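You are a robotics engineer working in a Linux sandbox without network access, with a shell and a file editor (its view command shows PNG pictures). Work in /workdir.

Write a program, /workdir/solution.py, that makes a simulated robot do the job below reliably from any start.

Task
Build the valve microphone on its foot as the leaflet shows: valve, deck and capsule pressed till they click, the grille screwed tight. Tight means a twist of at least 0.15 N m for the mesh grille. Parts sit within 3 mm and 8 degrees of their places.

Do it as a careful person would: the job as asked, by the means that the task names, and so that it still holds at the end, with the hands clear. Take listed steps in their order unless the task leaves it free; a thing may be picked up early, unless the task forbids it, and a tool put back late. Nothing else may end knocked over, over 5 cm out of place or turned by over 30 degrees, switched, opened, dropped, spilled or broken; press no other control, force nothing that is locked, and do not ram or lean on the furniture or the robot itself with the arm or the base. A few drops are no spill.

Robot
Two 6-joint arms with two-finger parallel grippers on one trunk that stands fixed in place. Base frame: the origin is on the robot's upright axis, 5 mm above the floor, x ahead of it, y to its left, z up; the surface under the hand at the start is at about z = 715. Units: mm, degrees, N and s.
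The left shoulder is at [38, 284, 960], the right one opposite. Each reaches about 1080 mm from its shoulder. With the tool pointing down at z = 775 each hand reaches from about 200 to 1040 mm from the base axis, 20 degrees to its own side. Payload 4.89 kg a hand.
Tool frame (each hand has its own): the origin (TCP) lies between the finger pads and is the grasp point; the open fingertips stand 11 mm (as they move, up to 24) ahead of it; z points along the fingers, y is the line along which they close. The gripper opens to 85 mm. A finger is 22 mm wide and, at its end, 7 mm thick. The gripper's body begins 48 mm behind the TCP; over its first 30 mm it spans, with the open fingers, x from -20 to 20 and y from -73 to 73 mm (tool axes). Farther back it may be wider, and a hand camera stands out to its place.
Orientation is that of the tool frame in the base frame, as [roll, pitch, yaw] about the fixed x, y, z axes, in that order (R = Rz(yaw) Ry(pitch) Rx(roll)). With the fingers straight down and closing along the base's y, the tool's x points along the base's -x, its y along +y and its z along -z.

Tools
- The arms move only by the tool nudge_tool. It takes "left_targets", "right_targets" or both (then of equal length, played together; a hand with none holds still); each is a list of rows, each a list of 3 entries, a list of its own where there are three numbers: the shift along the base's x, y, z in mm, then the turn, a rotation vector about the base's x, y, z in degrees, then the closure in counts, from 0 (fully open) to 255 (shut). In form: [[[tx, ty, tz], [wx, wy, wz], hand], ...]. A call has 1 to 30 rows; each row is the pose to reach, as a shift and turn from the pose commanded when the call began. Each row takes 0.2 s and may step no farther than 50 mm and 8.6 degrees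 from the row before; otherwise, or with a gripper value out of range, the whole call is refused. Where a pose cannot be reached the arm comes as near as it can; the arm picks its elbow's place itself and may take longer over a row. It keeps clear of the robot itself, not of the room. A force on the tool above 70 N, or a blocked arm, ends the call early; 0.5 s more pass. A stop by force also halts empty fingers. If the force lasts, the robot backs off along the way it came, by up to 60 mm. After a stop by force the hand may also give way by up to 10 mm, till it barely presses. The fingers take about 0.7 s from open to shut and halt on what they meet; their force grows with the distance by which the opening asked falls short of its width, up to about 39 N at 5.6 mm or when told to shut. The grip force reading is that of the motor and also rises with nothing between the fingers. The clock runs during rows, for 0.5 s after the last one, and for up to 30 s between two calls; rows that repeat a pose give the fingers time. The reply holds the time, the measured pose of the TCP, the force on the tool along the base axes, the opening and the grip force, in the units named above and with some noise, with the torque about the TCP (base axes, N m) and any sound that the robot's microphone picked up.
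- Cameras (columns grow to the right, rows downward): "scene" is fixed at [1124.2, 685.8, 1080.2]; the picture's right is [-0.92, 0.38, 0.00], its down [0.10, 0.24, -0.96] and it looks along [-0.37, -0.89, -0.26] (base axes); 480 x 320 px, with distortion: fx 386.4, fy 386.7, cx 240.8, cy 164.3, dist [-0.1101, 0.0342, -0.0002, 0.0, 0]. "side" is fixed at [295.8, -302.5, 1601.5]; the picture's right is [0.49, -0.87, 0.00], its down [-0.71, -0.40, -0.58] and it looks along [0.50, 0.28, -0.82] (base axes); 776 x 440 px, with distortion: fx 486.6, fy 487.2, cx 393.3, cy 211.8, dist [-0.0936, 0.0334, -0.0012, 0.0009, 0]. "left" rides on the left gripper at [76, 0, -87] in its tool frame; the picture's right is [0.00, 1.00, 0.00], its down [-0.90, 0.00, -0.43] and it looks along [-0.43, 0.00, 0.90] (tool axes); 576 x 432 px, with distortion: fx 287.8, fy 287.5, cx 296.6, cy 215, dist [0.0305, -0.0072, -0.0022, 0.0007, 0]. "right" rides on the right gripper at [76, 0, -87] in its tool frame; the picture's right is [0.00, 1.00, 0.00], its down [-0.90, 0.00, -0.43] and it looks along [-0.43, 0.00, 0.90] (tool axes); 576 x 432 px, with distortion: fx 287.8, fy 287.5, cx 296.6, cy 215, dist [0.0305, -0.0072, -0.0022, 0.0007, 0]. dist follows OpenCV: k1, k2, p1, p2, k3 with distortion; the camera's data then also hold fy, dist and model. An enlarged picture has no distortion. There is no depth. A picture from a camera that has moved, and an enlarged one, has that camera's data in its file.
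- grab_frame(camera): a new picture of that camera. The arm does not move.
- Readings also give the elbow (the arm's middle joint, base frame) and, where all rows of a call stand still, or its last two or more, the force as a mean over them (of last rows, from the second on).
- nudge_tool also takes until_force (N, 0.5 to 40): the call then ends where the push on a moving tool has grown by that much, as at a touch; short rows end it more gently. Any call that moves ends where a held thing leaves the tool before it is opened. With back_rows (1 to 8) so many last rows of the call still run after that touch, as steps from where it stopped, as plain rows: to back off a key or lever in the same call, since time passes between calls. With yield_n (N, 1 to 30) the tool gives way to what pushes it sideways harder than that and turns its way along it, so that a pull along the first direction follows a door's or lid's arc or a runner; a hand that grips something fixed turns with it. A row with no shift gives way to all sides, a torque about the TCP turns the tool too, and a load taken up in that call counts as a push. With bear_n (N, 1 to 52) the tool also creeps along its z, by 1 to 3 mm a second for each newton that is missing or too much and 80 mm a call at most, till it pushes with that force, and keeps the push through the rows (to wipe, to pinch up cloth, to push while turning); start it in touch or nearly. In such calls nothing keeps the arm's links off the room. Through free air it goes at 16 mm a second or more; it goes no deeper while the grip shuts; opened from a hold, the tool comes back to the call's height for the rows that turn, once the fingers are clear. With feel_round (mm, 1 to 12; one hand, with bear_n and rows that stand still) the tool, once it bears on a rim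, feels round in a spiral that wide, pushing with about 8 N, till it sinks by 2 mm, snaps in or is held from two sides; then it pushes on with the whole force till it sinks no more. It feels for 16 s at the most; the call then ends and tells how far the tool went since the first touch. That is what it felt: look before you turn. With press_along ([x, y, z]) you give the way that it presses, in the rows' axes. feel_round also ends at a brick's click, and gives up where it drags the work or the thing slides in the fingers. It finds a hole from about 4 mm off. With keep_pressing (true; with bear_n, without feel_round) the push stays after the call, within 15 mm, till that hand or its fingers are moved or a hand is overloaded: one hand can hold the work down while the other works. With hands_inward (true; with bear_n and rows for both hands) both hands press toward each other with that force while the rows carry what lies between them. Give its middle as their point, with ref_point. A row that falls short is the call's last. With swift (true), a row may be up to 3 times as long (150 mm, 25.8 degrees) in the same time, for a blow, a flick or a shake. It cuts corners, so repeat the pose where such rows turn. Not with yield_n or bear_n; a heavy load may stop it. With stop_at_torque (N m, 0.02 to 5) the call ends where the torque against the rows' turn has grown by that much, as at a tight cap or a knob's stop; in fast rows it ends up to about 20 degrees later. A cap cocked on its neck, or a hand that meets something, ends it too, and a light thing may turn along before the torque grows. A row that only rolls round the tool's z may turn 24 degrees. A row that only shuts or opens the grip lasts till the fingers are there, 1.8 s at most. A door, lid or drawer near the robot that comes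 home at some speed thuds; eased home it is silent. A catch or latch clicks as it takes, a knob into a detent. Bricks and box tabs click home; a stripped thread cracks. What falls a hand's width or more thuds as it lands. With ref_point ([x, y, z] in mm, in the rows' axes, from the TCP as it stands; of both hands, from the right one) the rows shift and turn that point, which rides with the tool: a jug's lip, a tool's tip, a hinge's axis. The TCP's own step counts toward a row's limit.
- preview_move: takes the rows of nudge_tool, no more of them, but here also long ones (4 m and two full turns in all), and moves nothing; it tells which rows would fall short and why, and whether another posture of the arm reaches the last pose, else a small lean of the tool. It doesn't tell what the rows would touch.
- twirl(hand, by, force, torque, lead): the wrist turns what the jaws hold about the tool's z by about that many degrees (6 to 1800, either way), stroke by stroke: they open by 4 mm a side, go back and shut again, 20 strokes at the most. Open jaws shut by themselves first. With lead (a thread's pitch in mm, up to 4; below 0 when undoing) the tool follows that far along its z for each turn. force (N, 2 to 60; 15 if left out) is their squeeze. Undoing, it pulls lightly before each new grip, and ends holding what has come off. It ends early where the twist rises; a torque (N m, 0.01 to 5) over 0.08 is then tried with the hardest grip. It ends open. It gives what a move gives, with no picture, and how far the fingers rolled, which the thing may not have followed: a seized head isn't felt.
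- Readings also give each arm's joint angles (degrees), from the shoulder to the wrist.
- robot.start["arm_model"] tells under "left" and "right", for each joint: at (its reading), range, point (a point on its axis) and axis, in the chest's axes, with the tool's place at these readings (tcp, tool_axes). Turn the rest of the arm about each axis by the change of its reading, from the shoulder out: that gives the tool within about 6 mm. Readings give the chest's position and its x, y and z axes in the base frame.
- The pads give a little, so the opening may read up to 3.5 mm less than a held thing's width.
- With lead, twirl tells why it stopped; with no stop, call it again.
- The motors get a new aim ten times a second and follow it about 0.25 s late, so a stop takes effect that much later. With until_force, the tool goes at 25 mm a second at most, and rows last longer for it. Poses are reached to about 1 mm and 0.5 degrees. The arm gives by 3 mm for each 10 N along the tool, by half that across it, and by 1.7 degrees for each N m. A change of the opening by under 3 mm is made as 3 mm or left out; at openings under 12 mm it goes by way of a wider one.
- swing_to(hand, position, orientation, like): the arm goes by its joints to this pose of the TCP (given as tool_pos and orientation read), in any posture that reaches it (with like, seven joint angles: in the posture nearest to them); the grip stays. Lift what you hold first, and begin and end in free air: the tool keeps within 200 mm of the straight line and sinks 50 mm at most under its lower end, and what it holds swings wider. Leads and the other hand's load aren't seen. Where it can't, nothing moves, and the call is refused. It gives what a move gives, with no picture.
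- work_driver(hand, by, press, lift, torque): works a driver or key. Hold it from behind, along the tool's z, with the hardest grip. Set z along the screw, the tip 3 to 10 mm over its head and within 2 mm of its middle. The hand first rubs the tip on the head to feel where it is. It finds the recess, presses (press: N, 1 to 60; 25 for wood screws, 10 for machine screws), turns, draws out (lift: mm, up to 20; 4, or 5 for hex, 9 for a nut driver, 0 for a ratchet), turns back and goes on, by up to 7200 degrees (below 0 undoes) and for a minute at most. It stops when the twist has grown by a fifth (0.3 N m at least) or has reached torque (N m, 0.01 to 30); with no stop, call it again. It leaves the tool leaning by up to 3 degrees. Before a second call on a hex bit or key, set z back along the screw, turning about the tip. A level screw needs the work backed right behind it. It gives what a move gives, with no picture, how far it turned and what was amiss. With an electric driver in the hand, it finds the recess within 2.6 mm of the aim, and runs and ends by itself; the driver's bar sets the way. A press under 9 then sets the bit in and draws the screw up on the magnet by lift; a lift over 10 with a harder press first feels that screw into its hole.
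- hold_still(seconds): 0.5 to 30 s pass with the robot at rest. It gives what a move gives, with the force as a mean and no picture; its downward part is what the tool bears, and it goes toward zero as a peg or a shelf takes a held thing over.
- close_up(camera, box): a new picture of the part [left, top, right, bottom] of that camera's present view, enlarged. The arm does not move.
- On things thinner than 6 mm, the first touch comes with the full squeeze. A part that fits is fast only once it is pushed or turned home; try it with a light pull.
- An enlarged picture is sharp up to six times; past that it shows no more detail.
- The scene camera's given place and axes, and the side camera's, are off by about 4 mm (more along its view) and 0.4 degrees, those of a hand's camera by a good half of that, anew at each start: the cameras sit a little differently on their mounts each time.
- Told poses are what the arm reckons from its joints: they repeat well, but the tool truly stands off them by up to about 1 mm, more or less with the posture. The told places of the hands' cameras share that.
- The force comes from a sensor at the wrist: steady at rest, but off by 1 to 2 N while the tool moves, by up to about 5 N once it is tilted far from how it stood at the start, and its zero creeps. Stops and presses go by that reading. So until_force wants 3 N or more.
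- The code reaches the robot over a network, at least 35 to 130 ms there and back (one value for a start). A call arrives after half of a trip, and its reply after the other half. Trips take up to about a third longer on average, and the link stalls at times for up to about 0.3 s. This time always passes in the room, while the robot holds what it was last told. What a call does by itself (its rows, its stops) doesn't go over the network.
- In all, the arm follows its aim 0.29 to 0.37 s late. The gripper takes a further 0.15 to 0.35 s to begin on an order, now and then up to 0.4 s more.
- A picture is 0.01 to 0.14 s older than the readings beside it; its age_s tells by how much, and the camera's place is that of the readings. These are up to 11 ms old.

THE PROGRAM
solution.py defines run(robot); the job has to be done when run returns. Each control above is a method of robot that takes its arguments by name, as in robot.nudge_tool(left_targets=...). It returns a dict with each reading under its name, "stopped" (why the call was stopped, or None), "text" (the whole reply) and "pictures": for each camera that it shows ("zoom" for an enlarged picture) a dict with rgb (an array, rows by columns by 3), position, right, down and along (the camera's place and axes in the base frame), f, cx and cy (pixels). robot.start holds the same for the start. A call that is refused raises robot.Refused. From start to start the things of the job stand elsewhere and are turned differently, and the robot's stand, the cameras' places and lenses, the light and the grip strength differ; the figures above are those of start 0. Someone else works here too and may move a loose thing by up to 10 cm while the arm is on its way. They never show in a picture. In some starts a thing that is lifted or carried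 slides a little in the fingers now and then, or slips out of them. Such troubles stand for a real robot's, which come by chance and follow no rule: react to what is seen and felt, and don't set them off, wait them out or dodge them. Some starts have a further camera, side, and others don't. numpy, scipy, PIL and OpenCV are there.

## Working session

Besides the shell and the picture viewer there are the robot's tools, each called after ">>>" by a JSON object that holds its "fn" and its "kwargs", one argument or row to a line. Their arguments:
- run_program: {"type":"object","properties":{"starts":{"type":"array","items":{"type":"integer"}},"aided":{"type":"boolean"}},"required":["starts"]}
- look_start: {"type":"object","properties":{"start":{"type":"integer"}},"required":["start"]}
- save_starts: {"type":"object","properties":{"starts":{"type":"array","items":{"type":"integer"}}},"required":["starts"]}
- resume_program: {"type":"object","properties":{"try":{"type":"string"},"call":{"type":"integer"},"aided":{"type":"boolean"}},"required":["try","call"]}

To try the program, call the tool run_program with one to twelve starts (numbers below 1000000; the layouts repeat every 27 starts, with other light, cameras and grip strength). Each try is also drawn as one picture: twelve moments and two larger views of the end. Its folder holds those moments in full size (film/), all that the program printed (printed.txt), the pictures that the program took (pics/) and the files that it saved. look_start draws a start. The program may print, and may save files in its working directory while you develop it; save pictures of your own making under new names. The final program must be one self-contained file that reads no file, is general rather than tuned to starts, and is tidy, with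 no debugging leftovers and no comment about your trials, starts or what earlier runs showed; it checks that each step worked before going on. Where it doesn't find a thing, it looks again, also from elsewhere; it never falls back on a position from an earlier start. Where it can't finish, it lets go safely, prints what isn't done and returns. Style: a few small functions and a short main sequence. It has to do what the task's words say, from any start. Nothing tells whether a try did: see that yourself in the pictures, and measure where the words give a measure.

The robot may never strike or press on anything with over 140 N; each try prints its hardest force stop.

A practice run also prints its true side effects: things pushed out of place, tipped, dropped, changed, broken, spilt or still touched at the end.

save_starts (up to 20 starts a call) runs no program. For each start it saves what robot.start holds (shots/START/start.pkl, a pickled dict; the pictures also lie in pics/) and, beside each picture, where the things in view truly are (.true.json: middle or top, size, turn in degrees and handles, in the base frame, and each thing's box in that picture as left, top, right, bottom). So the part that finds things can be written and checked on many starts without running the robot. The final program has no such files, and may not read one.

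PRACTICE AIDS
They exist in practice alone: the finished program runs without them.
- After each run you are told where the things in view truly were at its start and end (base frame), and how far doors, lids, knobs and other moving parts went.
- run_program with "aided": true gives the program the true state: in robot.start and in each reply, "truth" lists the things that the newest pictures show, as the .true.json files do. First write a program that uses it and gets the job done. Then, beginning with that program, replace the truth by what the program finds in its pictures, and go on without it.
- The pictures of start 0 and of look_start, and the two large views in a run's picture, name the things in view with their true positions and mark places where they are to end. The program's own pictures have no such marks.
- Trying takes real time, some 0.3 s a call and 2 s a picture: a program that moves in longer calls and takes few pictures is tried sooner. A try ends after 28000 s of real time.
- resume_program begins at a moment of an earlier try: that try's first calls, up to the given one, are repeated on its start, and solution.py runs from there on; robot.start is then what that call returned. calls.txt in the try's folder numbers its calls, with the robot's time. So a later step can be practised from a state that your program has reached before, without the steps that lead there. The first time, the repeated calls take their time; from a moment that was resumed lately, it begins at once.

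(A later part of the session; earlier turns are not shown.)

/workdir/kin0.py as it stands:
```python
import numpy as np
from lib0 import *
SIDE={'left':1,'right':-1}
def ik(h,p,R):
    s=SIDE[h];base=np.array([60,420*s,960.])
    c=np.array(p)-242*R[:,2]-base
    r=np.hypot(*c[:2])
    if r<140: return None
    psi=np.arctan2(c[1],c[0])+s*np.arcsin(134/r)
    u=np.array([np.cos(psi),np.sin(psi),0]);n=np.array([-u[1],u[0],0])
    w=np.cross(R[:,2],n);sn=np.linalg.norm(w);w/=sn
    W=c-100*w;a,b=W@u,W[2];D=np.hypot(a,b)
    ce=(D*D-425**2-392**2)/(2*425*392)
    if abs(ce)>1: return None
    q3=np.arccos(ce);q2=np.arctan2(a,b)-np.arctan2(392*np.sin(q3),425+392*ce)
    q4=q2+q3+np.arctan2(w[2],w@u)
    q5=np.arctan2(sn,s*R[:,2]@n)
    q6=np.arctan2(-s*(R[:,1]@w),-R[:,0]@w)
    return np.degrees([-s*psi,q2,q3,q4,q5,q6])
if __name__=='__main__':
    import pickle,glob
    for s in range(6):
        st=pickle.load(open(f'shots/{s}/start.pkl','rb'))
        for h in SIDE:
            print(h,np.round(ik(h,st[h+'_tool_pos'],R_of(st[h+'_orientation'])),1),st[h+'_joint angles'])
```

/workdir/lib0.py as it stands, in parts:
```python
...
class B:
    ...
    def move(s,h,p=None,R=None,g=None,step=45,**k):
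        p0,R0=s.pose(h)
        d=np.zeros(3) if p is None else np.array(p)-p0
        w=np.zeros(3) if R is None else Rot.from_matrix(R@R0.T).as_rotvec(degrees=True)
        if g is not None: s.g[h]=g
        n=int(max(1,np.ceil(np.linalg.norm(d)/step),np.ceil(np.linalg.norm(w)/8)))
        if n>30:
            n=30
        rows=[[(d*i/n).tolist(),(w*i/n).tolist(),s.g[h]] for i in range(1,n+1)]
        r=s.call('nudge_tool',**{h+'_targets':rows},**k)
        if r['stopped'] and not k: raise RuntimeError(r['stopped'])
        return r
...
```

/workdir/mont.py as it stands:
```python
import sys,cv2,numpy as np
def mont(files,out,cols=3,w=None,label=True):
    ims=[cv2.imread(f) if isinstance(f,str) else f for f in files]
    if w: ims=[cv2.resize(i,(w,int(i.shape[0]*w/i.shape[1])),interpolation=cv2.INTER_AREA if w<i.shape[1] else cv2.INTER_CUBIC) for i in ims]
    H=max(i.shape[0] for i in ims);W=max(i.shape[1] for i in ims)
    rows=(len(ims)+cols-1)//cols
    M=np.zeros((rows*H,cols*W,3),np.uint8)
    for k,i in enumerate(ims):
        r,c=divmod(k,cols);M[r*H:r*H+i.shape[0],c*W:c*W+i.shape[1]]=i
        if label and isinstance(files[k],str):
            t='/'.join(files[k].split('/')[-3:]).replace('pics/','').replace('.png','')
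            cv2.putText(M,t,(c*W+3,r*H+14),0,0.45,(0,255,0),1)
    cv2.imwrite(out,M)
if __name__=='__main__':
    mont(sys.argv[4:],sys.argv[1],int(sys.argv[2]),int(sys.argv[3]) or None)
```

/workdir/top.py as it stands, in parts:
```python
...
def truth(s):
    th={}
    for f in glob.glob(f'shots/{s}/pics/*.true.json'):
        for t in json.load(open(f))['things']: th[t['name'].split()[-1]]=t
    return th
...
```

View /workdir/start0/pics/000_side.png

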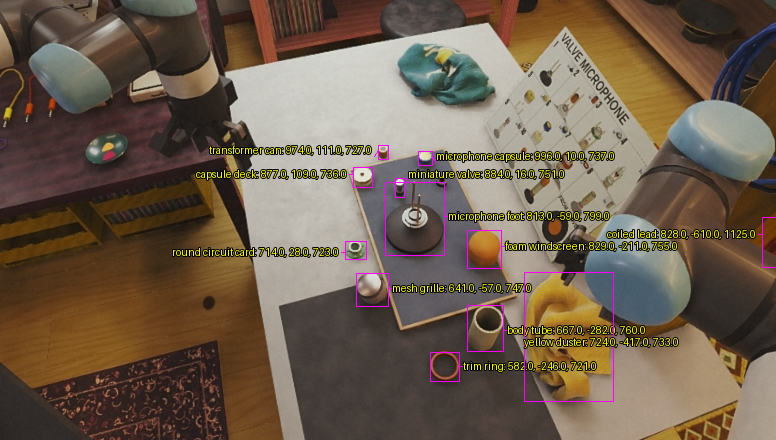

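View /workdir/start0/pics/000_scene.png

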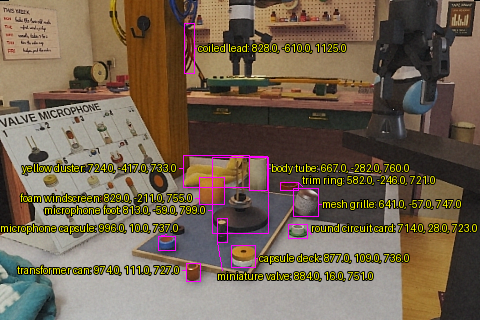

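```bash
cd /workdir && python3 - <<'E'
import json,glob,pickle
for f in sorted(glob.glob('shots/15/pics/*side*.true.json')):
    d=json.load(open(f))
    for t in d['things']: print({k:v for k,v in t.items() if k!='box'})
st=pickle.load(open('shots/15/start.pkl','rb'))
print({k:(v if k not in('pictures','arm_model','text') else None) for k,v in st.items()})
print({k:(v if k!='rgb' else v.shape) for k,v in st['pictures']['left'].items()})
SH,C=pickle.load(open('cal2.pkl','rb'))[:2]
import numpy as np
np.set_printoptions(suppress=True,linewidth=200)
for k,v in SH.items(): print(k,[(x,p.round(2).tolist(),s) for x,p,s in v])
E
cat solution.py; ls runs/007_start15/pics | head -80 | tr '\n' ' '
```

```text
{'name': 'transformer can', 'centre': [958.0, 145.0, 733.0], 'size': [20.0, 20.0, 21.0], 'yaw': -88.0, 'tilt': 0, 'foot_top_z': [723.0, 744.0]}
{'name': 'round circuit card', 'centre': [1062.0, 258.0, 729.0], 'size': [38.0, 38.0, 14.0], 'yaw': -164.0, 'tilt': 0, 'foot_top_z': [723.0, 736.0]}
{'name': 'trim ring', 'centre': [630.0, 281.0, 716.0], 'size': [47.0, 47.0, 10.0], 'yaw': -57.0, 'tilt': 0, 'foot_top_z': [711.0, 721.0]}
{'name': 'body tube', 'centre': [808.0, 107.0, 763.0], 'size': [46.0, 46.0, 81.0], 'yaw': -23.0, 'tilt': 0, 'foot_top_z': [723.0, 803.0]}
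{'name': 'foam windscreen', 'centre': [690.0, -8.0, 736.0], 'size': [57.0, 57.0, 50.0], 'yaw': -140.0, 'tilt': 0, 'foot_top_z': [711.0, 762.0]}
{'name': 'miniature valve', 'centre': [913.0, 306.0, 744.0], 'size': [17.0, 17.0, 43.0], 'yaw': -135.0, 'tilt': 0, 'foot_top_z': [723.0, 766.0]}
{'name': 'capsule deck', 'centre': [785.0, 369.0, 720.0], 'size': [38.0, 38.0, 17.0], 'yaw': 124.0, 'tilt': 0, 'foot_top_z': [711.0, 729.0]}
{'name': 'microphone capsule', 'centre': [770.0, 296.0, 732.0], 'size': [29.0, 29.0, 19.0], 'yaw': 34.0, 'tilt': 0, 'foot_top_z': [723.0, 742.0]}
{'name': 'mesh grille', 'centre': [610.0, 114.0, 736.0], 'size': [46.0, 46.0, 48.0], 'yaw': 61.0, 'tilt': 0, 'foot_top_z': [711.0, 760.0]}
{'name': 'yellow duster', 'centre': [735.0, -125.0, 729.0], 'corners': [[636.0, -143.0, 713.0], [723.0, -228.0, 712.0], [876.0, -84.0, 725.0], [804.0, -44.0, 726.0]], 'top_z': 776.0, 'own_corners': [[669.0, -191.0, 712.0], [733.0, -107.0, 712.0], [850.0, -105.0, 712.0], [723.0, -228.0, 712.0]], 'lies_open': 0.3}
{'name': 'coiled lead', 'centre': [832.0, -322.0, 1121.0], 'size': [165.0, 197.0, 25.0], 'yaw': -45.0, 'tilt': 90, 'foot_top_z': [1023.0, 1220.0]}
{'stopped': None, 'text': None, 'time': 0.0, 'left_tool_pos': [542.3, 354.2, 1060.8], 'left_orientation': [180.0, 0.0, 180.0], 'left_contact_force': [0.0, 0.0, 0.0], 'left_wrist_torque': [0.0, 0.0, 0.0], 'left_width': 85.2, 'left_finger_force': 0.1, 'left_joint angles': [-8.2, -2.1, 0.0, 104.1, 102.1, 90.0, -8.2], 'left_elbow': [45.8, 411.2, 1384.9], 'right_tool_pos': [553.6, -88.5, 1026.0], 'right_orientation': [179.9, 0.0, 180.0], 'right_contact_force': [0.0, 0.0, 0.0], 'right_wrist_torque': [0.0, 0.0, 0.0], 'right_width': 85.2, 'right_finger_force': 0.2, 'right_joint angles': [20.9, 13.8, 0.0, 91.7, 105.5, 89.9, 20.9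], 'right_elbow': [151.9, -377.0, 1373.2], 'chest position': [0.0, 0.0, 960.0], 'chest axes': [[1.0, -0.0002, 0.0], [0.0002, 1.0, 0.0], [0.0, 0.0, 1.0]], 'pictures': None, 'arm_model': None}
{'position': array([ 468.4,  353. , 1147.1]), 'right': array([-9.0e-04,  1.0e+00,  1.5e-03]), 'down': array([9.020e-01, 1.000e-04, 4.318e-01]), 'along': array([ 0.4318,  0.0017, -0.902 ]), 'f': 287.8, 'cx': 296.6, 'cy': 215.0, 'fy': 287.5, 'dist': array([ 0.0305, -0.0072, -0.0022,  0.0007,  0.    ]), 'model': 'radial', 'age_s': 0.055, 'rgb': (432, 576, 3)}
foot [(np.float64(0.0), [[0.0, 0.0, 0.0], [57.88, 0.0, 1.0], [57.88, 10.87, 1.0], [14.0, 17.0, 0.0], [11.42, 17.0, 0.0], [11.42, 38.04, 0.0], [24.01, 38.04, 1.0], [24.01, 44.06, 1.0], [20.18, 44.06, 1.0], [20.18, 49.33, 1.0], [12.59, 49.33, 1.0], [12.59, 56.96, 1.0], [11.17, 56.96, 1.0], [11.17, 49.33, 1.0], [0.0, 49.33, 0.0]], 1), (np.float64(15.198067610081617), [[0.0, 49.0, 0.0], [2.11, 49.0, 0.0], [2.11, 133.02, 1.0], [1.29, 134.09, 1.0], [0.0, 134.09, 0.0]], 1), (np.float64(-15.198067610081617), [[0.0, 49.0, 0.0], [2.11, 49.0, 0.0], [2.11, 133.02, 1.0], [1.29, 134.09, 1.0], [0.0, 134.09, 0.0]], 1)]
can [(0, [[0.0, 0.0, 0.0], [9.6, 0.0, 1.0], [10.54, 1.7, 1.0], [10.54, 21.66, 1.0], [9.6, 22.77, 1.0], [6.91, 22.77, 1.0], [0.0, 22.77, 0.0]], 1)]
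card [(np.float64(0.0), [[0.0, 0.0, 0.0], [19.67, 0.0, 1.0], [19.67, 2.82, 1.0], [11.8, 2.82, 1.0], [11.8, 13.89, 1.0], [9.11, 13.89, 1.0], [9.11, 2.82, 1.0], [0.0, 2.82, 0.0]], 1), (np.float64(15.21978088525377), [[2.65, 2.92, 1.0]], 0), (np.float64(-15.21978088525377), [[2.65, 2.92, 1.0]], 0)]
valve [(0, [[0.0, 0.0, 0.0], [8.0, 0.0, 0.0], [8.93, 1.35, 1.0], [8.93, 12.19, 1.0], [5.44, 12.19, 0.0], [5.44, 35.0, 0.0], [7.78, 35.0, 0.0], [7.78, 37.43, 1.0], [0.0, 37.43, 0.0]], 1), (0, [[8.96, 13.0, 0.0], [8.96, 37.0, 0.0]], 0)]
deck [(np.float64(0.0), [[0.0, 0.0, 0.0], [19.74, 0.0, 1.0], [19.74, 9.73, 1.0], [19.77, 9.73, 0.0], [19.77, 17.63, 1.0], [5.18, 17.63, 1.0], [5.18, 9.73, 1.0], [0.0, 9.73, 0.0]], 1), (np.float64(15.2), [[2.5, 0.0, 1.0]], 0), (np.float64(-15.2), [[2.5, 0.0, 1.0]], 0)]
capsule [(0, [[0.0, 0.0, 0.0], [4.82, 0.0, 1.0], [5.09, 0.21, 1.0], [5.09, 7.1, 1.0], [14.95, 7.1, 1.0], [14.95, 17.81, 1.0], [13.97, 19.02, 1.0], [11.34, 19.02, 1.0], [0.0, 19.02, 0.0]], 1)]
ring [(0, [[20.62, 0.0, 1.0], [24.2, 0.0, 1.0], [24.2, 9.81, 1.0], [20.62, 9.81, 1.0], [20.62, 0.0, 0.0]], 1)]
tube [(0, [[20.59, 0.0, 1.0], [24.0, 0.0, 1.0], [24.0, 83.52, 1.0], [20.59, 83.52, 1.0], [20.59, 0.0, 0.0]], 1)]
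grille [(0, [[20.0, 0.0, 1.0], [24.28, 0.0, 1.0], [24.28, 10.21, 1.0], [24.28, 39.67, 1.0], [21.95, 45.39, 1.0], [12.16, 49.71, 0.0], [0.0, 50.0, 0.0], [0.0, 42.0, 0.0], [20.0, 42.0, 0.0], [20.0, 0.0, 0.0]], 1)]
windscreen [(0, [[24.8, 0.0, 1.0], [29.47, 0.0, 1.0], [29.47, 35.79, 1.0], [26.96, 43.8, 0.0], [18.93, 49.83, 0.0], [0.0, 52.0, 0.0], [0.0, 44.0, 0.0], [24.8, 42.0, 0.0], [24.8, 0.0, 0.0]], 1)]
import sys,os,time,pickle
sys.path.insert(0,'/workdir')
from kin0 import *
def run(robot):
    b=B(robot);out=[]
    H=np.array([600,120,950.])
    b.move('right',[560,-300,1050],tool(90,5))
    b.move('left',H,tool(0));
    RL=tool(90,65);b.move('right',cam_pose(H+[0,0,70],RL,450),RL)
    for yaw,w in [(0,85),(0,20),(90,85),(90,48),(90,20),(-90,20)]:
        b.move('left',H,tool(yaw),g=cnt(w));b.move('left',H,tool(yaw));b.move('left',H,tool(yaw))
        r=b.zoom('right',H+[0,0,65],115)
        out.append((b.pose('left'),b.s['left_width'],r['pictures']['zoom']))
    pickle.dump(out,open('out.pkl','wb'))
000_left.json 000_left.png 000_right.json 000_right.png 000_scene.json 000_scene.png 000_side.json 000_side.png 015_right.json 015_right.png 016_zoom.json 016_zoom.png 019_right.json 019_right.png 020_zoom.json 020_zoom.png 022_left.json 022_left.png 023_zoom.json 023_zoom.png 046_right.json 046_right.png 047_zoom.json 047_zoom.png 049_right.json 049_right.png 050_zoom.json 050_zoom.png 053_left.json 053_left.png 054_zoom.json 054_zoom.png 076_right.json 076_right.png 077_zoom.json 077_zoom.png 080_right.json 080_right.png 081_zoom.json 081_zoom.png 083_left.json 083_left.png 084_zoom.json 084_zoom.png 107_right.json 107_right.png 108_zoom.json 108_zoom.png 110_right.json 110_right.png 111_zoom.json 111_zoom.png 113_left.json 113_left.png 114_zoom.json 114_zoom.png 136_right.json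 136_right.png 137_zoom.json 137_zoom.png 139_right.json 139_right.png 140_zoom.json 140_zoom.png 142_left.json 142_left.png 143_zoom.json 143_zoom.png 164_right.json 164_right.png 165_zoom.json 165_zoom.png 167_right.json 167_right.png 168_zoom.json 168_zoom.png 171_left.json 171_left.png 172_zoom.json 172_zoom.png 
```

```bash
mkdir -p /workdir/src && cd /workdir && cat > src/p1_base.py <<'E'
import itertools

import cv2
import numpy as np
from numpy.linalg import inv, norm
from scipy.spatial import cKDTree
from scipy.spatial.transform import Rotation


class Trouble(Exception):
    """A step did not work."""


# ---------------------------------------------------------------- poses (4 x 4, mm, degrees)

def frame(position=(0, 0, 0), axes=np.eye(3)):
    pose = np.eye(4)
    pose[:3, :3], pose[:3, 3] = axes, position
    return pose


def shift(x=0, y=0, z=0):
    return frame((x, y, z))


def turn(x=0, y=0, z=0):
    return frame(axes=Rotation.from_rotvec((x, y, z), degrees=True).as_matrix())


def step(six):
    return shift(*six[:3]) @ turn(*six[3:6])


def apply(pose, points):
    return points @ np.swapaxes(pose[..., :3, :3], -1, -2) + pose[..., None, :3, 3]


def unit(v):
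    return v / (norm(v, axis=-1, keepdims=True) + 1e-12)


def difference(start, goal):
    """The shift and the rotation vector, in base axes, that lead from start to goal."""
    rotation = Rotation.from_matrix(goal[:3, :3] @ start[:3, :3].T)
    return goal[:3, 3] - start[:3, 3], rotation.as_rotvec(degrees=True)


def between(start, goal, mm=45, degrees=8):
    """Poses on the straight way to goal, without start."""
    move, rotation = difference(start, goal)
    n = int(np.ceil(max(norm(move) / mm, norm(rotation) / degrees, 1)))
    return [frame(start[:3, 3] + move * k, turn(*rotation * k)[:3, :3] @ start[:3, :3])
            for k in np.arange(1, n + 1) / n]


DOWN = turn(y=180)
UP = np.array([0, 0, 1.0])


# ---------------------------------------------------------------- the arms

SIDES = {'left': 1, 'right': -1}
UPPER_ARM, FOREARM, WRIST_STEP, WRIST_SIDE, HAND_LENGTH = 425, 392, 100, 134, 242
JOINT_RANGE = np.array([[-165, -90, 12, -60, 12, -170], [165, 107, 158, 265, 165, 170]])


def arm_base(side):
    return np.array([60, 420 * side, 960.0])


def arm_plane(heading):
    zero = np.zeros_like(heading)
    return (np.stack([np.cos(heading), np.sin(heading), zero], -1),
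            np.stack([-np.sin(heading), np.cos(heading), zero], -1))


def dot(a, b):
    return (a * b).sum(-1)


def joints_for(side, poses):
    """Joint angles that reach the tool poses, NaN where none do."""
    x, y, z, at = (poses[..., :3, k] for k in range(4))
    wrist = at - HAND_LENGTH * z - arm_base(side)
    with np.errstate(invalid='ignore'):
        heading = (np.arctan2(wrist[..., 1], wrist[..., 0])
                   + side * np.arcsin(WRIST_SIDE / norm(wrist[..., :2], axis=-1)))
        ahead, across = arm_plane(heading)
        link = unit(np.cross(z, across))
        out, up = dot(wrist - WRIST_STEP * link, ahead), (wrist - WRIST_STEP * link)[..., 2]
        elbow = np.arccos((out ** 2 + up ** 2 - UPPER_ARM ** 2 - FOREARM ** 2) / (2 * UPPER_ARM * FOREARM))
        lift = np.arctan2(out, up) - np.arctan2(FOREARM * np.sin(elbow), UPPER_ARM + FOREARM * np.cos(elbow))
        q = np.degrees(np.stack([
            -side * heading, lift, elbow, lift + elbow + np.arctan2(link[..., 2], dot(link, ahead)),
            np.arccos(side * dot(z, across)), np.arctan2(-side * dot(y, link), -dot(x, link))], -1))
        within = ((q >= JOINT_RANGE[0]) & (q <= JOINT_RANGE[1])).all(-1, keepdims=True)
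    return np.where(within, q, np.nan)


def chain(side, joints):
    """The tool poses at these joint angles, and the points along the arm from base to wrist."""
    q = np.radians(np.moveaxis(joints, -1, 0))[..., None]
    ahead, across = arm_plane(-side * q[0, ..., 0])
    inward = -side * across
    base = arm_base(side) + 0 * ahead
    elbow = base + UPPER_ARM * (np.sin(q[1]) * ahead + np.cos(q[1]) * UP)
    end = elbow + FOREARM * (np.sin(q[1] + q[2]) * ahead + np.cos(q[1] + q[2]) * UP)
    link = np.cos(q[3] - q[1] - q[2]) * ahead + np.sin(q[3] - q[1] - q[2]) * UP
    wrist = end + WRIST_STEP * link + WRIST_SIDE * inward
    z = side * np.cos(q[4]) * across + np.sin(q[4]) * np.cross(across, link)
    x = -np.cos(q[5]) * link + side * np.sin(q[5]) * np.cross(z, link)
    poses = np.zeros(z.shape[:-1] + (4, 4))
    poses[..., :3, :] = np.stack([x, np.cross(z, x), z, wrist + HAND_LENGTH * z], -1)
    poses[..., 3, 3] = 1
    points = [base, base + 138 * inward, elbow + 138 * inward, elbow + 7 * inward, end + 7 * inward,
              end + WRIST_SIDE * inward, wrist, wrist + 140 * z]
    return poses, np.stack(points, -2)


def fingertip(width):
    """How far the fingertips stand ahead of the TCP at this opening."""
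    return np.sqrt(57.15 ** 2 - (width / 2 - 4.9) ** 2) - 32.04


def camera_pose(picture):
    axes = np.array([picture[k] for k in ('right', 'down', 'along')], float).T
    return frame(picture['position'], Rotation.from_matrix(axes).as_matrix())


class Arm:
    def __init__(self, robot, name):
        self.robot, self.name, self.side = robot, name, SIDES[name]
        self.closure = 0
        self.read(robot.start)
        self.lens = robot.start['pictures'][name]
        self.told_eye = inv(self.pose) @ camera_pose(self.lens)
        self.eye = self.told_eye

    def read(self, reply):
        axes = Rotation.from_euler('xyz', reply[self.name + '_orientation'], degrees=True).as_matrix()
        self.pose = frame(reply[self.name + '_tool_pos'], axes)
        self.width = reply[self.name + '_width']
        self.force = np.array(reply[self.name + '_contact_force'])
        self.torque = np.array(reply[self.name + '_wrist_torque'])
        self.joints = np.delete(reply[self.name + '_joint angles'], 2)
        return reply

    def follow(self, poses, **options):
        """Go through the poses, up to the first stop; gives the last reply."""
        for first in range(0, len(poses), 30):
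            rows = [[*(v.tolist() for v in difference(self.pose, pose)), self.closure]
                    for pose in poses[first:first + 30]]
            reply = self.read(self.robot.nudge_tool(**{self.name + '_targets': rows}, **options))
            if reply['stopped']:
                break
        return reply

    def move(self, goal, mm=45, **options):
        return self.follow(between(self.pose, goal, mm), **options)

    def open_to(self, width):
        self.closure = int(np.clip(round((85 - width) * 3), 0, 255))
        return self.follow([self.pose])

    def look(self, point=None, radius=None):
        """An undistorted picture of the whole view, or of so much round a point."""
        height, width = self.lens['rgb'].shape[:2]
        middle, half = np.array([width, height]) / 2, np.array([width, height]) / 2
        if point is not None:
            seen = apply(inv(self.pose @ self.eye), np.array([point]))[0]
            half = half * np.clip(2 * radius * self.lens['f'] / seen[2] / height, 1 / 6, 1)
            middle = np.clip(seen[:2] / seen[2] * self.lens['f'] + (self.lens['cx'], self.lens['cy']),
                             half, (width, height) - half)
        box = [int(v) for v in (*(middle - half), *(middle + half))]
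        picture = self.robot.close_up(camera=self.name, box=box)['pictures']['zoom']
        self.pose = camera_pose(picture) @ inv(self.told_eye)
        return View(picture, self.pose, self.eye)
E
cat > src/p2_shapes.py <<'E'


# ---------------------------------------------------------------- the parts' shapes

class Lathe:
    """A turned body. Its profile lists (radius, height, 1 for a sharp edge); its axis stands at x."""

    def __init__(self, *profile, x=0, solid=True):
        self.profile, self.x = np.array(profile, float), x
        self.section = np.zeros((1500, 700), np.uint8)
        if solid:
            corners = np.round(self.profile[:, :2] * 10 + 10).astype(np.int32)
            corners[self.profile[:, 0] == 0, 0] = 0
            self.section = cv2.erode(cv2.fillPoly(self.section, [corners], 1), np.ones((5, 5)))

    def contains(self, points):
        row = np.clip(points[..., 2] * 10 + 10.5, 0, 1499).astype(int)
        column = np.clip(np.hypot(points[..., 0] - self.x, points[..., 1]) * 10 + 10.5, 0, 699).astype(int)
        return self.section[row, column] > 0

    def outline(self, eye):
        """Points and directions along the sharp edges, and along the contour as seen from eye."""
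        rows = []
        for r, z, sharp in self.profile:
            if sharp:
                n = int(np.clip(4 * r, 20, 80))
                rows += [(r, z, a, 0, 0, 1) for a in np.arange(n) * 2 * np.pi / n]
        distance, bearing = np.hypot(eye[0] - self.x, eye[1]), np.arctan2(eye[1], eye[0] - self.x)
        for (r, z, _), (dr, dz, _) in zip(self.profile, np.diff(self.profile, axis=0)):
            if dz > 1.5 and abs(r + dr / dz * (eye[2] - z)) < distance:
                aside = np.arccos((r + dr / dz * (eye[2] - z)) / distance)
                n = int(np.clip(dz / 1.5, 2, 30))
                rows += [(r + k * dr, z + k * dz, bearing + a, dr, dz, 0)
                         for a in (aside, -aside) for k in (np.arange(n) + 0.5) / n]
        r, z, a, dr, dz, around = np.reshape(rows, (-1, 6)).T
        cos, sin = np.cos(a), np.sin(a)
        return np.stack([np.c_[self.x + r * cos, r * sin, z],
                         unit(np.c_[dr * cos - around * sin, dr * sin + around * cos, dz])], 1)

    def skin(self, gap=2.0):
        """Points all over the surface."""
        rows = []
        for (r, z, _), (dr, dz, _) in zip(self.profile, np.diff(self.profile, axis=0)):
            for k in np.linspace(0, 1, int(np.hypot(dr, dz) / gap) + 2)[:-1]:
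                n = int(2 * np.pi * (r + k * dr) / gap) + 1
                rows += [(r + k * dr, z + k * dz, a) for a in np.arange(n) * 2 * np.pi / n]
        r, z, a = np.reshape(rows, (-1, 3)).T
        return np.c_[self.x + r * np.cos(a), r * np.sin(a), z]


class Shape:
    """A part at its nominal size, upright as it is built in, with its origin under its middle."""

    def __init__(self, *bodies):
        self.bodies = bodies
        self.radius = bodies[0].profile[:, 0].max()
        self.height = max(body.profile[:, 1].max() for body in bodies)
        self.middle = np.array([0, 0, self.height / 2])
        self.reach = np.hypot(self.radius, self.height / 2)
        self.skin = np.vstack([body.skin() for body in bodies])

    def hides(self, points, eye):
        """Which points the part hides from eye; both are given in its own frame."""
        way = unit(eye - points)
        nearest = dot(self.middle - points, way)
        depth = np.linspace(np.maximum(nearest - self.reach, 0.7), np.maximum(nearest + self.reach, 0.7), 80)
        ray = points + depth[..., None] * way
        return np.any([body.contains(ray).any(0) for body in self.bodies], 0)

    def edges(self, eye):
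        edges = np.vstack([body.outline(eye) for body in self.bodies])
        return edges[~self.hides(edges[:, 0], eye)]


RODS = (15.2, -15.2)
SHAPES = {
    'foot': Shape(
        Lathe((0, 0, 0), (57.9, 0, 1), (57.9, 10.85, 1), (14, 17, 0), (11.5, 17, 0), (11.5, 38, 0), (24, 38, 1),
              (24, 44.06, 1), (20.18, 44.06, 1), (20.18, 49.33, 1), (12.59, 49.33, 1), (12.59, 56.96, 1),
              (11.17, 56.96, 1), (11.17, 49.33, 1), (0, 49.33, 0)),
        *(Lathe((0, 49, 0), (2.11, 49, 0), (2.11, 133.02, 1), (1.29, 134.1, 1), (0, 134.1, 0), x=x) for x in RODS)),
    'can': Shape(Lathe((0, 0, 0), (9.6, 0, 1), (10.54, 1.1, 1), (10.54, 21.5, 1), (9.6, 22.6, 1),
                       (6.91, 22.6, 1), (0, 22.6, 0))),
    'card': Shape(Lathe((0, 0, 0), (19.67, 0, 1), (19.67, 2.82, 1), (11.8, 2.82, 1), (11.8, 13.89, 1),
                        (9.11, 13.89, 1), (9.11, 2.82, 1), (0, 2.82, 0)),
                  *(Lathe((2.65, 2.82, 1), x=x, solid=False) for x in RODS)),
    'valve': Shape(Lathe((0, 0, 0), (8, 0, 0), (8.93, 1.1, 1), (8.93, 12.1, 1), (5.44, 12.1, 0), (5.44, 35, 0),
                         (7.78, 35, 0), (7.78, 37.45, 1), (0, 37.45, 0)),
                   Lathe((8.9, 13, 0), (8.9, 37, 0), (7.5, 41, 0), (0, 44.8, 0), solid=False)),
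    'deck': Shape(Lathe((0, 0, 0), (19.75, 0, 1), (19.75, 9.73, 1), (19.75, 17.65, 1), (5.18, 17.65, 1),
                        (5.18, 9.73, 1), (0, 9.73, 0)),
                  *(Lathe((2.5, 0, 1), x=x, solid=False) for x in RODS)),
    'capsule': Shape(Lathe((0, 0, 0), (3.9, 0, 1), (4.95, 1.1, 1), (4.95, 7.4, 1), (14.95, 7.4, 1),
                           (14.95, 18.15, 1), (13.97, 19.3, 1), (11.34, 19.3, 1), (0, 19.3, 0))),
    'ring': Shape(Lathe((20.6, 0, 1), (24.2, 0, 1), (24.2, 9.8, 1), (20.6, 9.8, 1), (20.6, 0, 0))),
    'tube': Shape(Lathe((20.6, 0, 1), (24, 0, 1), (24, 83.5, 1), (20.6, 83.5, 1), (20.6, 0, 0))),
    'grille': Shape(Lathe((20, 0, 1), (24.28, 0, 1), (24.28, 10.2, 1), (24.28, 39.7, 1), (21.95, 45.4, 1),
                          (12, 49.6, 0), (0, 50, 0), (0, 42, 0), (20, 42, 0), (20, 0, 0))),
    'foam': Shape(Lathe((24.8, 0, 1), (29.47, 0, 1), (29.47, 35.8, 1), (27, 43.8, 0), (18.9, 49.8, 0),
                        (0, 52, 0), (0, 44, 0), (24.8, 42, 0), (24.8, 0, 0))),
}


def scaled(size):
    return np.diag([size, size, size, 1])


def pad_edges(side):
    """Edges of a fully open finger's pad that its camera sees, in the tool frame."""
    lines = np.array([[(-10.69, 42.5, 6), (-10.69, 42.5, -22)], [(-6, 42.5, 11), (6, 42.5, 11)],
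                      [(9.7, 44, 9.72), (9.7, 49, 9.72)], [(10.69, 49.42, 6), (10.69, 49.42, -24)],
                      [(10.69, 44.38, 6), (10.69, 44.38, -24)], [(10.69, 44.5, -25.89), (10.69, 49, -25.89)]])
    return np.array([(a + k * (b - a), unit(b - a)) for a, b in lines * (1, side, 1) for k in np.linspace(0, 1, 14)])
E
cat > src/p3_fit.py <<'E'


# ---------------------------------------------------------------- fitting shapes to pictures

class View:
    """An undistorted picture of a hand's camera."""

    def __init__(self, picture, tool, eye):
        self.rgb, self.f, self.centre = picture['rgb'], picture['f'], np.array([picture['cx'], picture['cy']])
        self.tool, self.pose = tool, tool @ eye
        self.size = np.array(self.rgb.shape[1::-1])
        self.tone = cv2.GaussianBlur(np.sqrt(self.rgb.astype('f4') + 8), (0, 0), 1.0)

    def pixels(self, seen):
        return self.centre + self.f * seen[..., :2] / seen[..., 2:]

    def shows(self, pixels, margin=3):
        return ((pixels > margin) & (pixels < self.size - 1 - margin)).all(-1)

    def trace(self, relative, edges):
        """Pixels and normals of the edges of a model with this pose relative to the camera."""
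        pixels = self.pixels(apply(relative, edges[:, 0]))
        along = unit(self.pixels(apply(relative, edges[:, 0] + 0.1 * edges[:, 1])) - pixels)
        return pixels, along[:, ::-1] * (1, -1)

    def grain(self, blur):
        """How strong the edges are and which way they run, as a vector of twice their angle."""
        dx, dy = cv2.Sobel(self.tone, -1, 1, 0) / 8, cv2.Sobel(self.tone, -1, 0, 1) / 8
        xx, yy, xy = dot(dx, dx), dot(dy, dy), dot(dx, dy)
        return cv2.GaussianBlur(np.dstack([xx - yy, 2 * xy]) / (xx + yy + 0.15 ** 2)[..., None], (0, 0), blur)

    def best_shift(self, pixels, normals, reach):
        """The shift of at most reach pixels that lays a traced outline best on the picture's edges."""
        reach, shown = int(reach), self.shows(pixels)
        (u, v), (nu, nv) = np.round(pixels[shown]).astype(int).T, normals[shown].T
        stencil = np.zeros((*self.rgb.shape[:2], 2), 'f4')
        np.add.at(stencil, (v, u), np.c_[nu * nu - nv * nv, 2 * nu * nv])
        grain = cv2.copyMakeBorder(self.grain(2), reach, reach, reach, reach, cv2.BORDER_CONSTANT)
        return np.array(cv2.minMaxLoc(cv2.matchTemplate(grain, stencil, cv2.TM_CCORR))[3]) - reach

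    def snap(self, pixels, normals, reach):
        """For each point, the distance along its normal to the likeliest edge, and that edge's strength."""
        t = np.arange(-int(2.5 * reach) - 3, int(2.5 * reach) + 4.0)
        lines = pixels[:, None] + normals[:, None] * t[:, None]
        tone = sum(cv2.remap(self.tone, (lines + k * normals[:, None, ::-1] * (1, -1)).astype('f4'), None,
                             cv2.INTER_LINEAR, borderMode=cv2.BORDER_REPLICATE) for k in (-1.5, 0, 1.5))
        slope = norm(tone[:, 2:] - tone[:, :-2], axis=2) / 6
        before, peak, after, t = slope[:, :-2], slope[:, 1:-1], slope[:, 2:], t[2:-2]
        strength = (peak >= before) * (peak > after) * peak ** 2 / (peak ** 2 + 0.25 ** 2)
        best = np.arange(len(pixels)), (strength * np.exp(-0.5 * (t / reach) ** 2)).argmax(1)
        exact = 0.5 * (before - after)[best] / np.minimum((before - 2 * peak + after)[best], -1e-6)
        return t[best[1]] + np.clip(exact, -1, 1), strength[best] * self.shows(pixels)


def solve(errors, x, weights, spread, tolerance):
    """A few robust Gauss-Newton steps that make errors(x) small; spread is what x may plausibly be."""
    for _ in range(3):
        error = errors(x)
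        slopes = np.array([(errors(x + d) - error) / 1e-3 for d in np.eye(len(x)) * 1e-3])
        weighted = slopes * weights / (1 + (error / tolerance) ** 2)
        x = x - np.linalg.solve(weighted @ slopes.T + np.diag(spread ** -2.0), weighted @ error + x / spread ** 2)
    return x


def align(sights, place, spread, slack=0, reaches=(0.8, 0.5, 0.3, 0.2)):
    """Find the parameters x that lay the models' edges on those of the pictures.

    sights lists (view, edges) and place(x) each model's pose relative to that camera. The models may
    be up to slack mm off at first. Gives x, and for each sight the share of its edges that are found.
    """
    spread = np.array(spread, float)
    x = np.zeros(len(spread))
    for reach in ([slack] if slack else []) + list(reaches):
        marks, weights, found = [], [], []
        for (view, edges), relative in zip(sights, place(x)):
            pixels, normals = view.trace(relative, edges)
            per_mm = view.f / np.median(apply(relative, edges[:, 0])[:, 2])
            if reach is slack:
                offset, strength = normals @ view.best_shift(pixels, normals, slack * per_mm), view.shows(pixels)
            else:
                offset, strength = view.snap(pixels, normals, max(reach * per_mm, 1.3))
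            marks.append((pixels + normals * offset[:, None], normals))
            weights.append(strength * min(1, 100 / len(edges)) * (0.1 if reach is slack else 3))
            found.append((strength * (abs(offset) < max(0.25 * per_mm, 1.2))).sum() / max(view.shows(pixels).sum(), 1))

        def errors(x):
            return np.concatenate([dot(view.pixels(apply(relative, edges[:, 0])) - mark, normals) for
                                   (view, edges), relative, (mark, normals) in zip(sights, place(x), marks)])
        x = solve(errors, x, np.concatenate(weights), spread, 50 if reach is slack else 0.6 + 2 * reach)
    return x, np.array(found)
E
cat > mk.py <<'E'
import glob,sys
src=''.join(open(f).read() for f in sorted(glob.glob('/workdir/src/p*.py')))
open('/workdir/mic.py','w').write(src)
if 'final' in sys.argv: open('/workdir/solution.py','w').write(src)
print(src.count('\n'),'lines')
E
python3 mk.py && python3 - <<'E'
from mic import *
import pickle,time
st=pickle.load(open('shots/3/start.pkl','rb'))
class R: start=st
for h in SIDES:
    a=Arm(R,h);q=joints_for(a.side,a.pose);print(q.round(1),a.joints,abs(chain(a.side,q)[0]-a.pose).max(),a.told_eye.round(3))
    Q=np.random.uniform([-40,-20,40,30,30,-160],[40,60,130,170,150,160],(1000,6));P,pts=chain(a.side,Q);print(np.nanmax(abs(joints_for(a.side,P)-Q)),np.isnan(joints_for(a.side,P)[:,0]).mean())
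print({k:len(s.skin) for k,s in SHAPES.items()})
E
```

```text
380 lines
[ 2.4  9.1 89.4 98.5 90.   2.4] [ 2.4  9.1 89.4 98.5 90.   2.4] 1.000444171950221e-10 [[ 2.00e-03 -9.03e-01 -4.30e-01  7.41e+01]
 [ 1.00e+00  2.00e-03  0.00e+00 -9.00e-01]
 [ 0.00e+00 -4.30e-01  9.03e-01 -8.65e+01]
 [ 0.00e+00  0.00e+00  0.00e+00  1.00e+00]]
33.86877294167437 0.0
[ 20.8 -15.2 122.7 107.5  90.1  20.8] [ 20.7 -15.2 122.7 107.5  89.8  20.7] 9.333689376944676e-11 [[ 2.0000e-03 -9.0300e-01 -4.3000e-01  7.6353e+01]
 [ 1.0000e+00  1.0000e-03  1.0000e-03  1.4530e+00]
 [-0.0000e+00 -4.3000e-01  9.0300e-01 -8.7464e+01]
 [ 0.0000e+00  0.0000e+00  0.0000e+00  1.0000e+00]]
5.007192202413371 0.002
{'foot': 9155, 'can': 617, 'card': 1181, 'valve': 1194, 'deck': 1294, 'capsule': 799, 'ring': 994, 'tube': 6205, 'grille': 4319, 'foam': 5341}
```

```bash
cd /workdir && python3 - <<'E'
import top,numpy as np
for s in list(range(20))+[27,28,29,32,35,36,54,55,56,59]:
    t=top.truth(s)
    if 'board' in t and 'foot' in t:
        b,f=t['board'],t['foot'];y=np.radians(f['yaw']);R=np.array([[np.cos(y),np.sin(y)],[-np.sin(y),np.cos(y)]]);sc=f['size'][0]/116
        rel=lambda n:(R@(np.array(t[n]['centre'][:2])-f['centre'][:2])).round() if n in t else None
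        print(s,'s',round(sc,3),b['size'],b['yaw'],f['yaw'],rel('board'),'holder',rel('holder'),t.get('holder',{}).get('size'),'valve',rel('valve'),b['foot_top_z'],f['foot_top_z'])
    else: print(s,list(t))
E
```

```text
0 ['can', 'card', 'ring', 'tube', 'windscreen', 'valve', 'deck', 'capsule', 'grille', 'lead', 'duster', 'foot']
1 ['can', 'card', 'ring', 'tube', 'windscreen', 'valve', 'deck', 'capsule', 'grille', 'lead', 'duster']
2 s 0.948 [420.0, 247.0, 12.0] -94.0 -94.0 [ 0. 25.] holder [-105.  102.] [23.0, 23.0, 9.0] valve [-104.   -1.] [717.0, 729.0] [729.0, 856.0]
3 ['can', 'card', 'ring', 'tube', 'windscreen', 'valve', 'deck', 'capsule', 'grille', 'lead', 'duster', 'foot']
4 ['can', 'card', 'ring', 'tube', 'windscreen', 'valve', 'deck', 'capsule', 'grille', 'lead', 'duster']
5 ['can', 'card', 'ring', 'tube', 'windscreen', 'valve', 'deck', 'capsule', 'grille', 'duster', 'lead']
6 s 0.966 [433.0, 225.0, 12.0] 177.0 177.0 [-0. 24.] holder None None valve [-108.    1.] [729.0, 742.0] [742.0, 872.0]
7 ['can', 'card', 'ring', 'tube', 'windscreen', 'valve', 'deck', 'capsule', 'grille', 'duster', 'lead']
8 ['can', 'card', 'ring', 'tube', 'windscreen', 'valve', 'deck', 'capsule', 'grille', 'lead', 'duster', 'foot']
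9 s 0.922 [421.0, 233.0, 12.0] -132.0 -132.0 [ 1. 25.] holder [-105.   96.] [22.0, 22.0, 9.0] valve [-105.   -0.] [710.0, 723.0] [723.0, 846.0]
10 s 1.017 [422.0, 244.0, 12.0] -131.0 -131.0 [ 0. 25.] holder [-106.  101.] [24.0, 24.0, 10.0] valve [-106.   -0.] [713.0, 725.0] [725.0, 861.0]
11 ['can', 'card', 'ring', 'tube', 'windscreen', 'valve', 'deck', 'capsule', 'grille', 'duster', 'lead']
12 ['can', 'card', 'ring', 'tube', 'windscreen', 'valve', 'deck', 'capsule', 'grille', 'duster', 'lead']
13 s 0.983 [412.0, 229.0, 12.0] -137.0 -137.0 [-1. 24.] holder None None valve [-103.    1.] [720.0, 731.0] [731.0, 863.0]
14 ['can', 'card', 'ring', 'tube', 'windscreen', 'valve', 'deck', 'capsule', 'grille', 'duster', 'lead']
15 ['can', 'card', 'ring', 'tube', 'windscreen', 'valve', 'deck', 'capsule', 'grille', 'duster', 'lead']
16 ['can', 'card', 'ring', 'tube', 'windscreen', 'valve', 'deck', 'capsule', 'grille', 'lead', 'duster']
17 ['can', 'card', 'ring', 'tube', 'windscreen', 'valve', 'deck', 'capsule', 'grille', 'lead', 'duster']
18 ['can', 'card', 'ring', 'tube', 'windscreen', 'valve', 'deck', 'capsule', 'grille', 'duster', 'lead']
19 s 1.026 [427.0, 250.0, 11.0] -128.0 -128.0 [-0. 26.] holder None None valve [-107.    0.] [713.0, 725.0] [725.0, 862.0]
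27 s 1.078 [414.0, 242.0, 11.0] -134.0 -134.0 [-0. 25.] holder None None valve [-103.   -1.] [715.0, 727.0] [727.0, 871.0]
28 s 0.974 [424.0, 235.0, 12.0] -178.0 -178.0 [-0. 25.] holder None None valve [-107.   -0.] [726.0, 739.0] [739.0, 869.0]
29 ['can', 'card', 'ring', 'tube', 'windscreen', 'valve', 'deck', 'capsule', 'grille', 'foot']
32 ['can', 'card', 'ring', 'tube', 'windscreen', 'valve', 'deck', 'capsule', 'grille', 'duster', 'foot', 'lead']
35 s 0.931 [439.0, 250.0, 12.0] -131.0 -131.0 [-0. 26.] holder None None valve [-110.   -0.] [714.0, 727.0] [727.0, 852.0]
36 s 0.922 [421.0, 233.0, 12.0] -132.0 -132.0 [ 1. 25.] holder None None valve [-105.   -0.] [710.0, 723.0] [723.0, 846.0]
54 s 1.078 [414.0, 242.0, 11.0] -134.0 -134.0 [-0. 25.] holder None None valve [-103.   -1.] [715.0, 727.0] [727.0, 871.0]
55 ['can', 'card', 'ring', 'tube', 'windscreen', 'valve', 'deck', 'capsule', 'grille', 'lead', 'duster']
56 ['can', 'card', 'ring', 'tube', 'windscreen', 'valve', 'deck', 'capsule', 'grille', 'foot', 'holder']
59 ['can', 'card', 'ring', 'tube', 'windscreen', 'valve', 'deck', 'capsule', 'grille', 'lead', 'duster']
```

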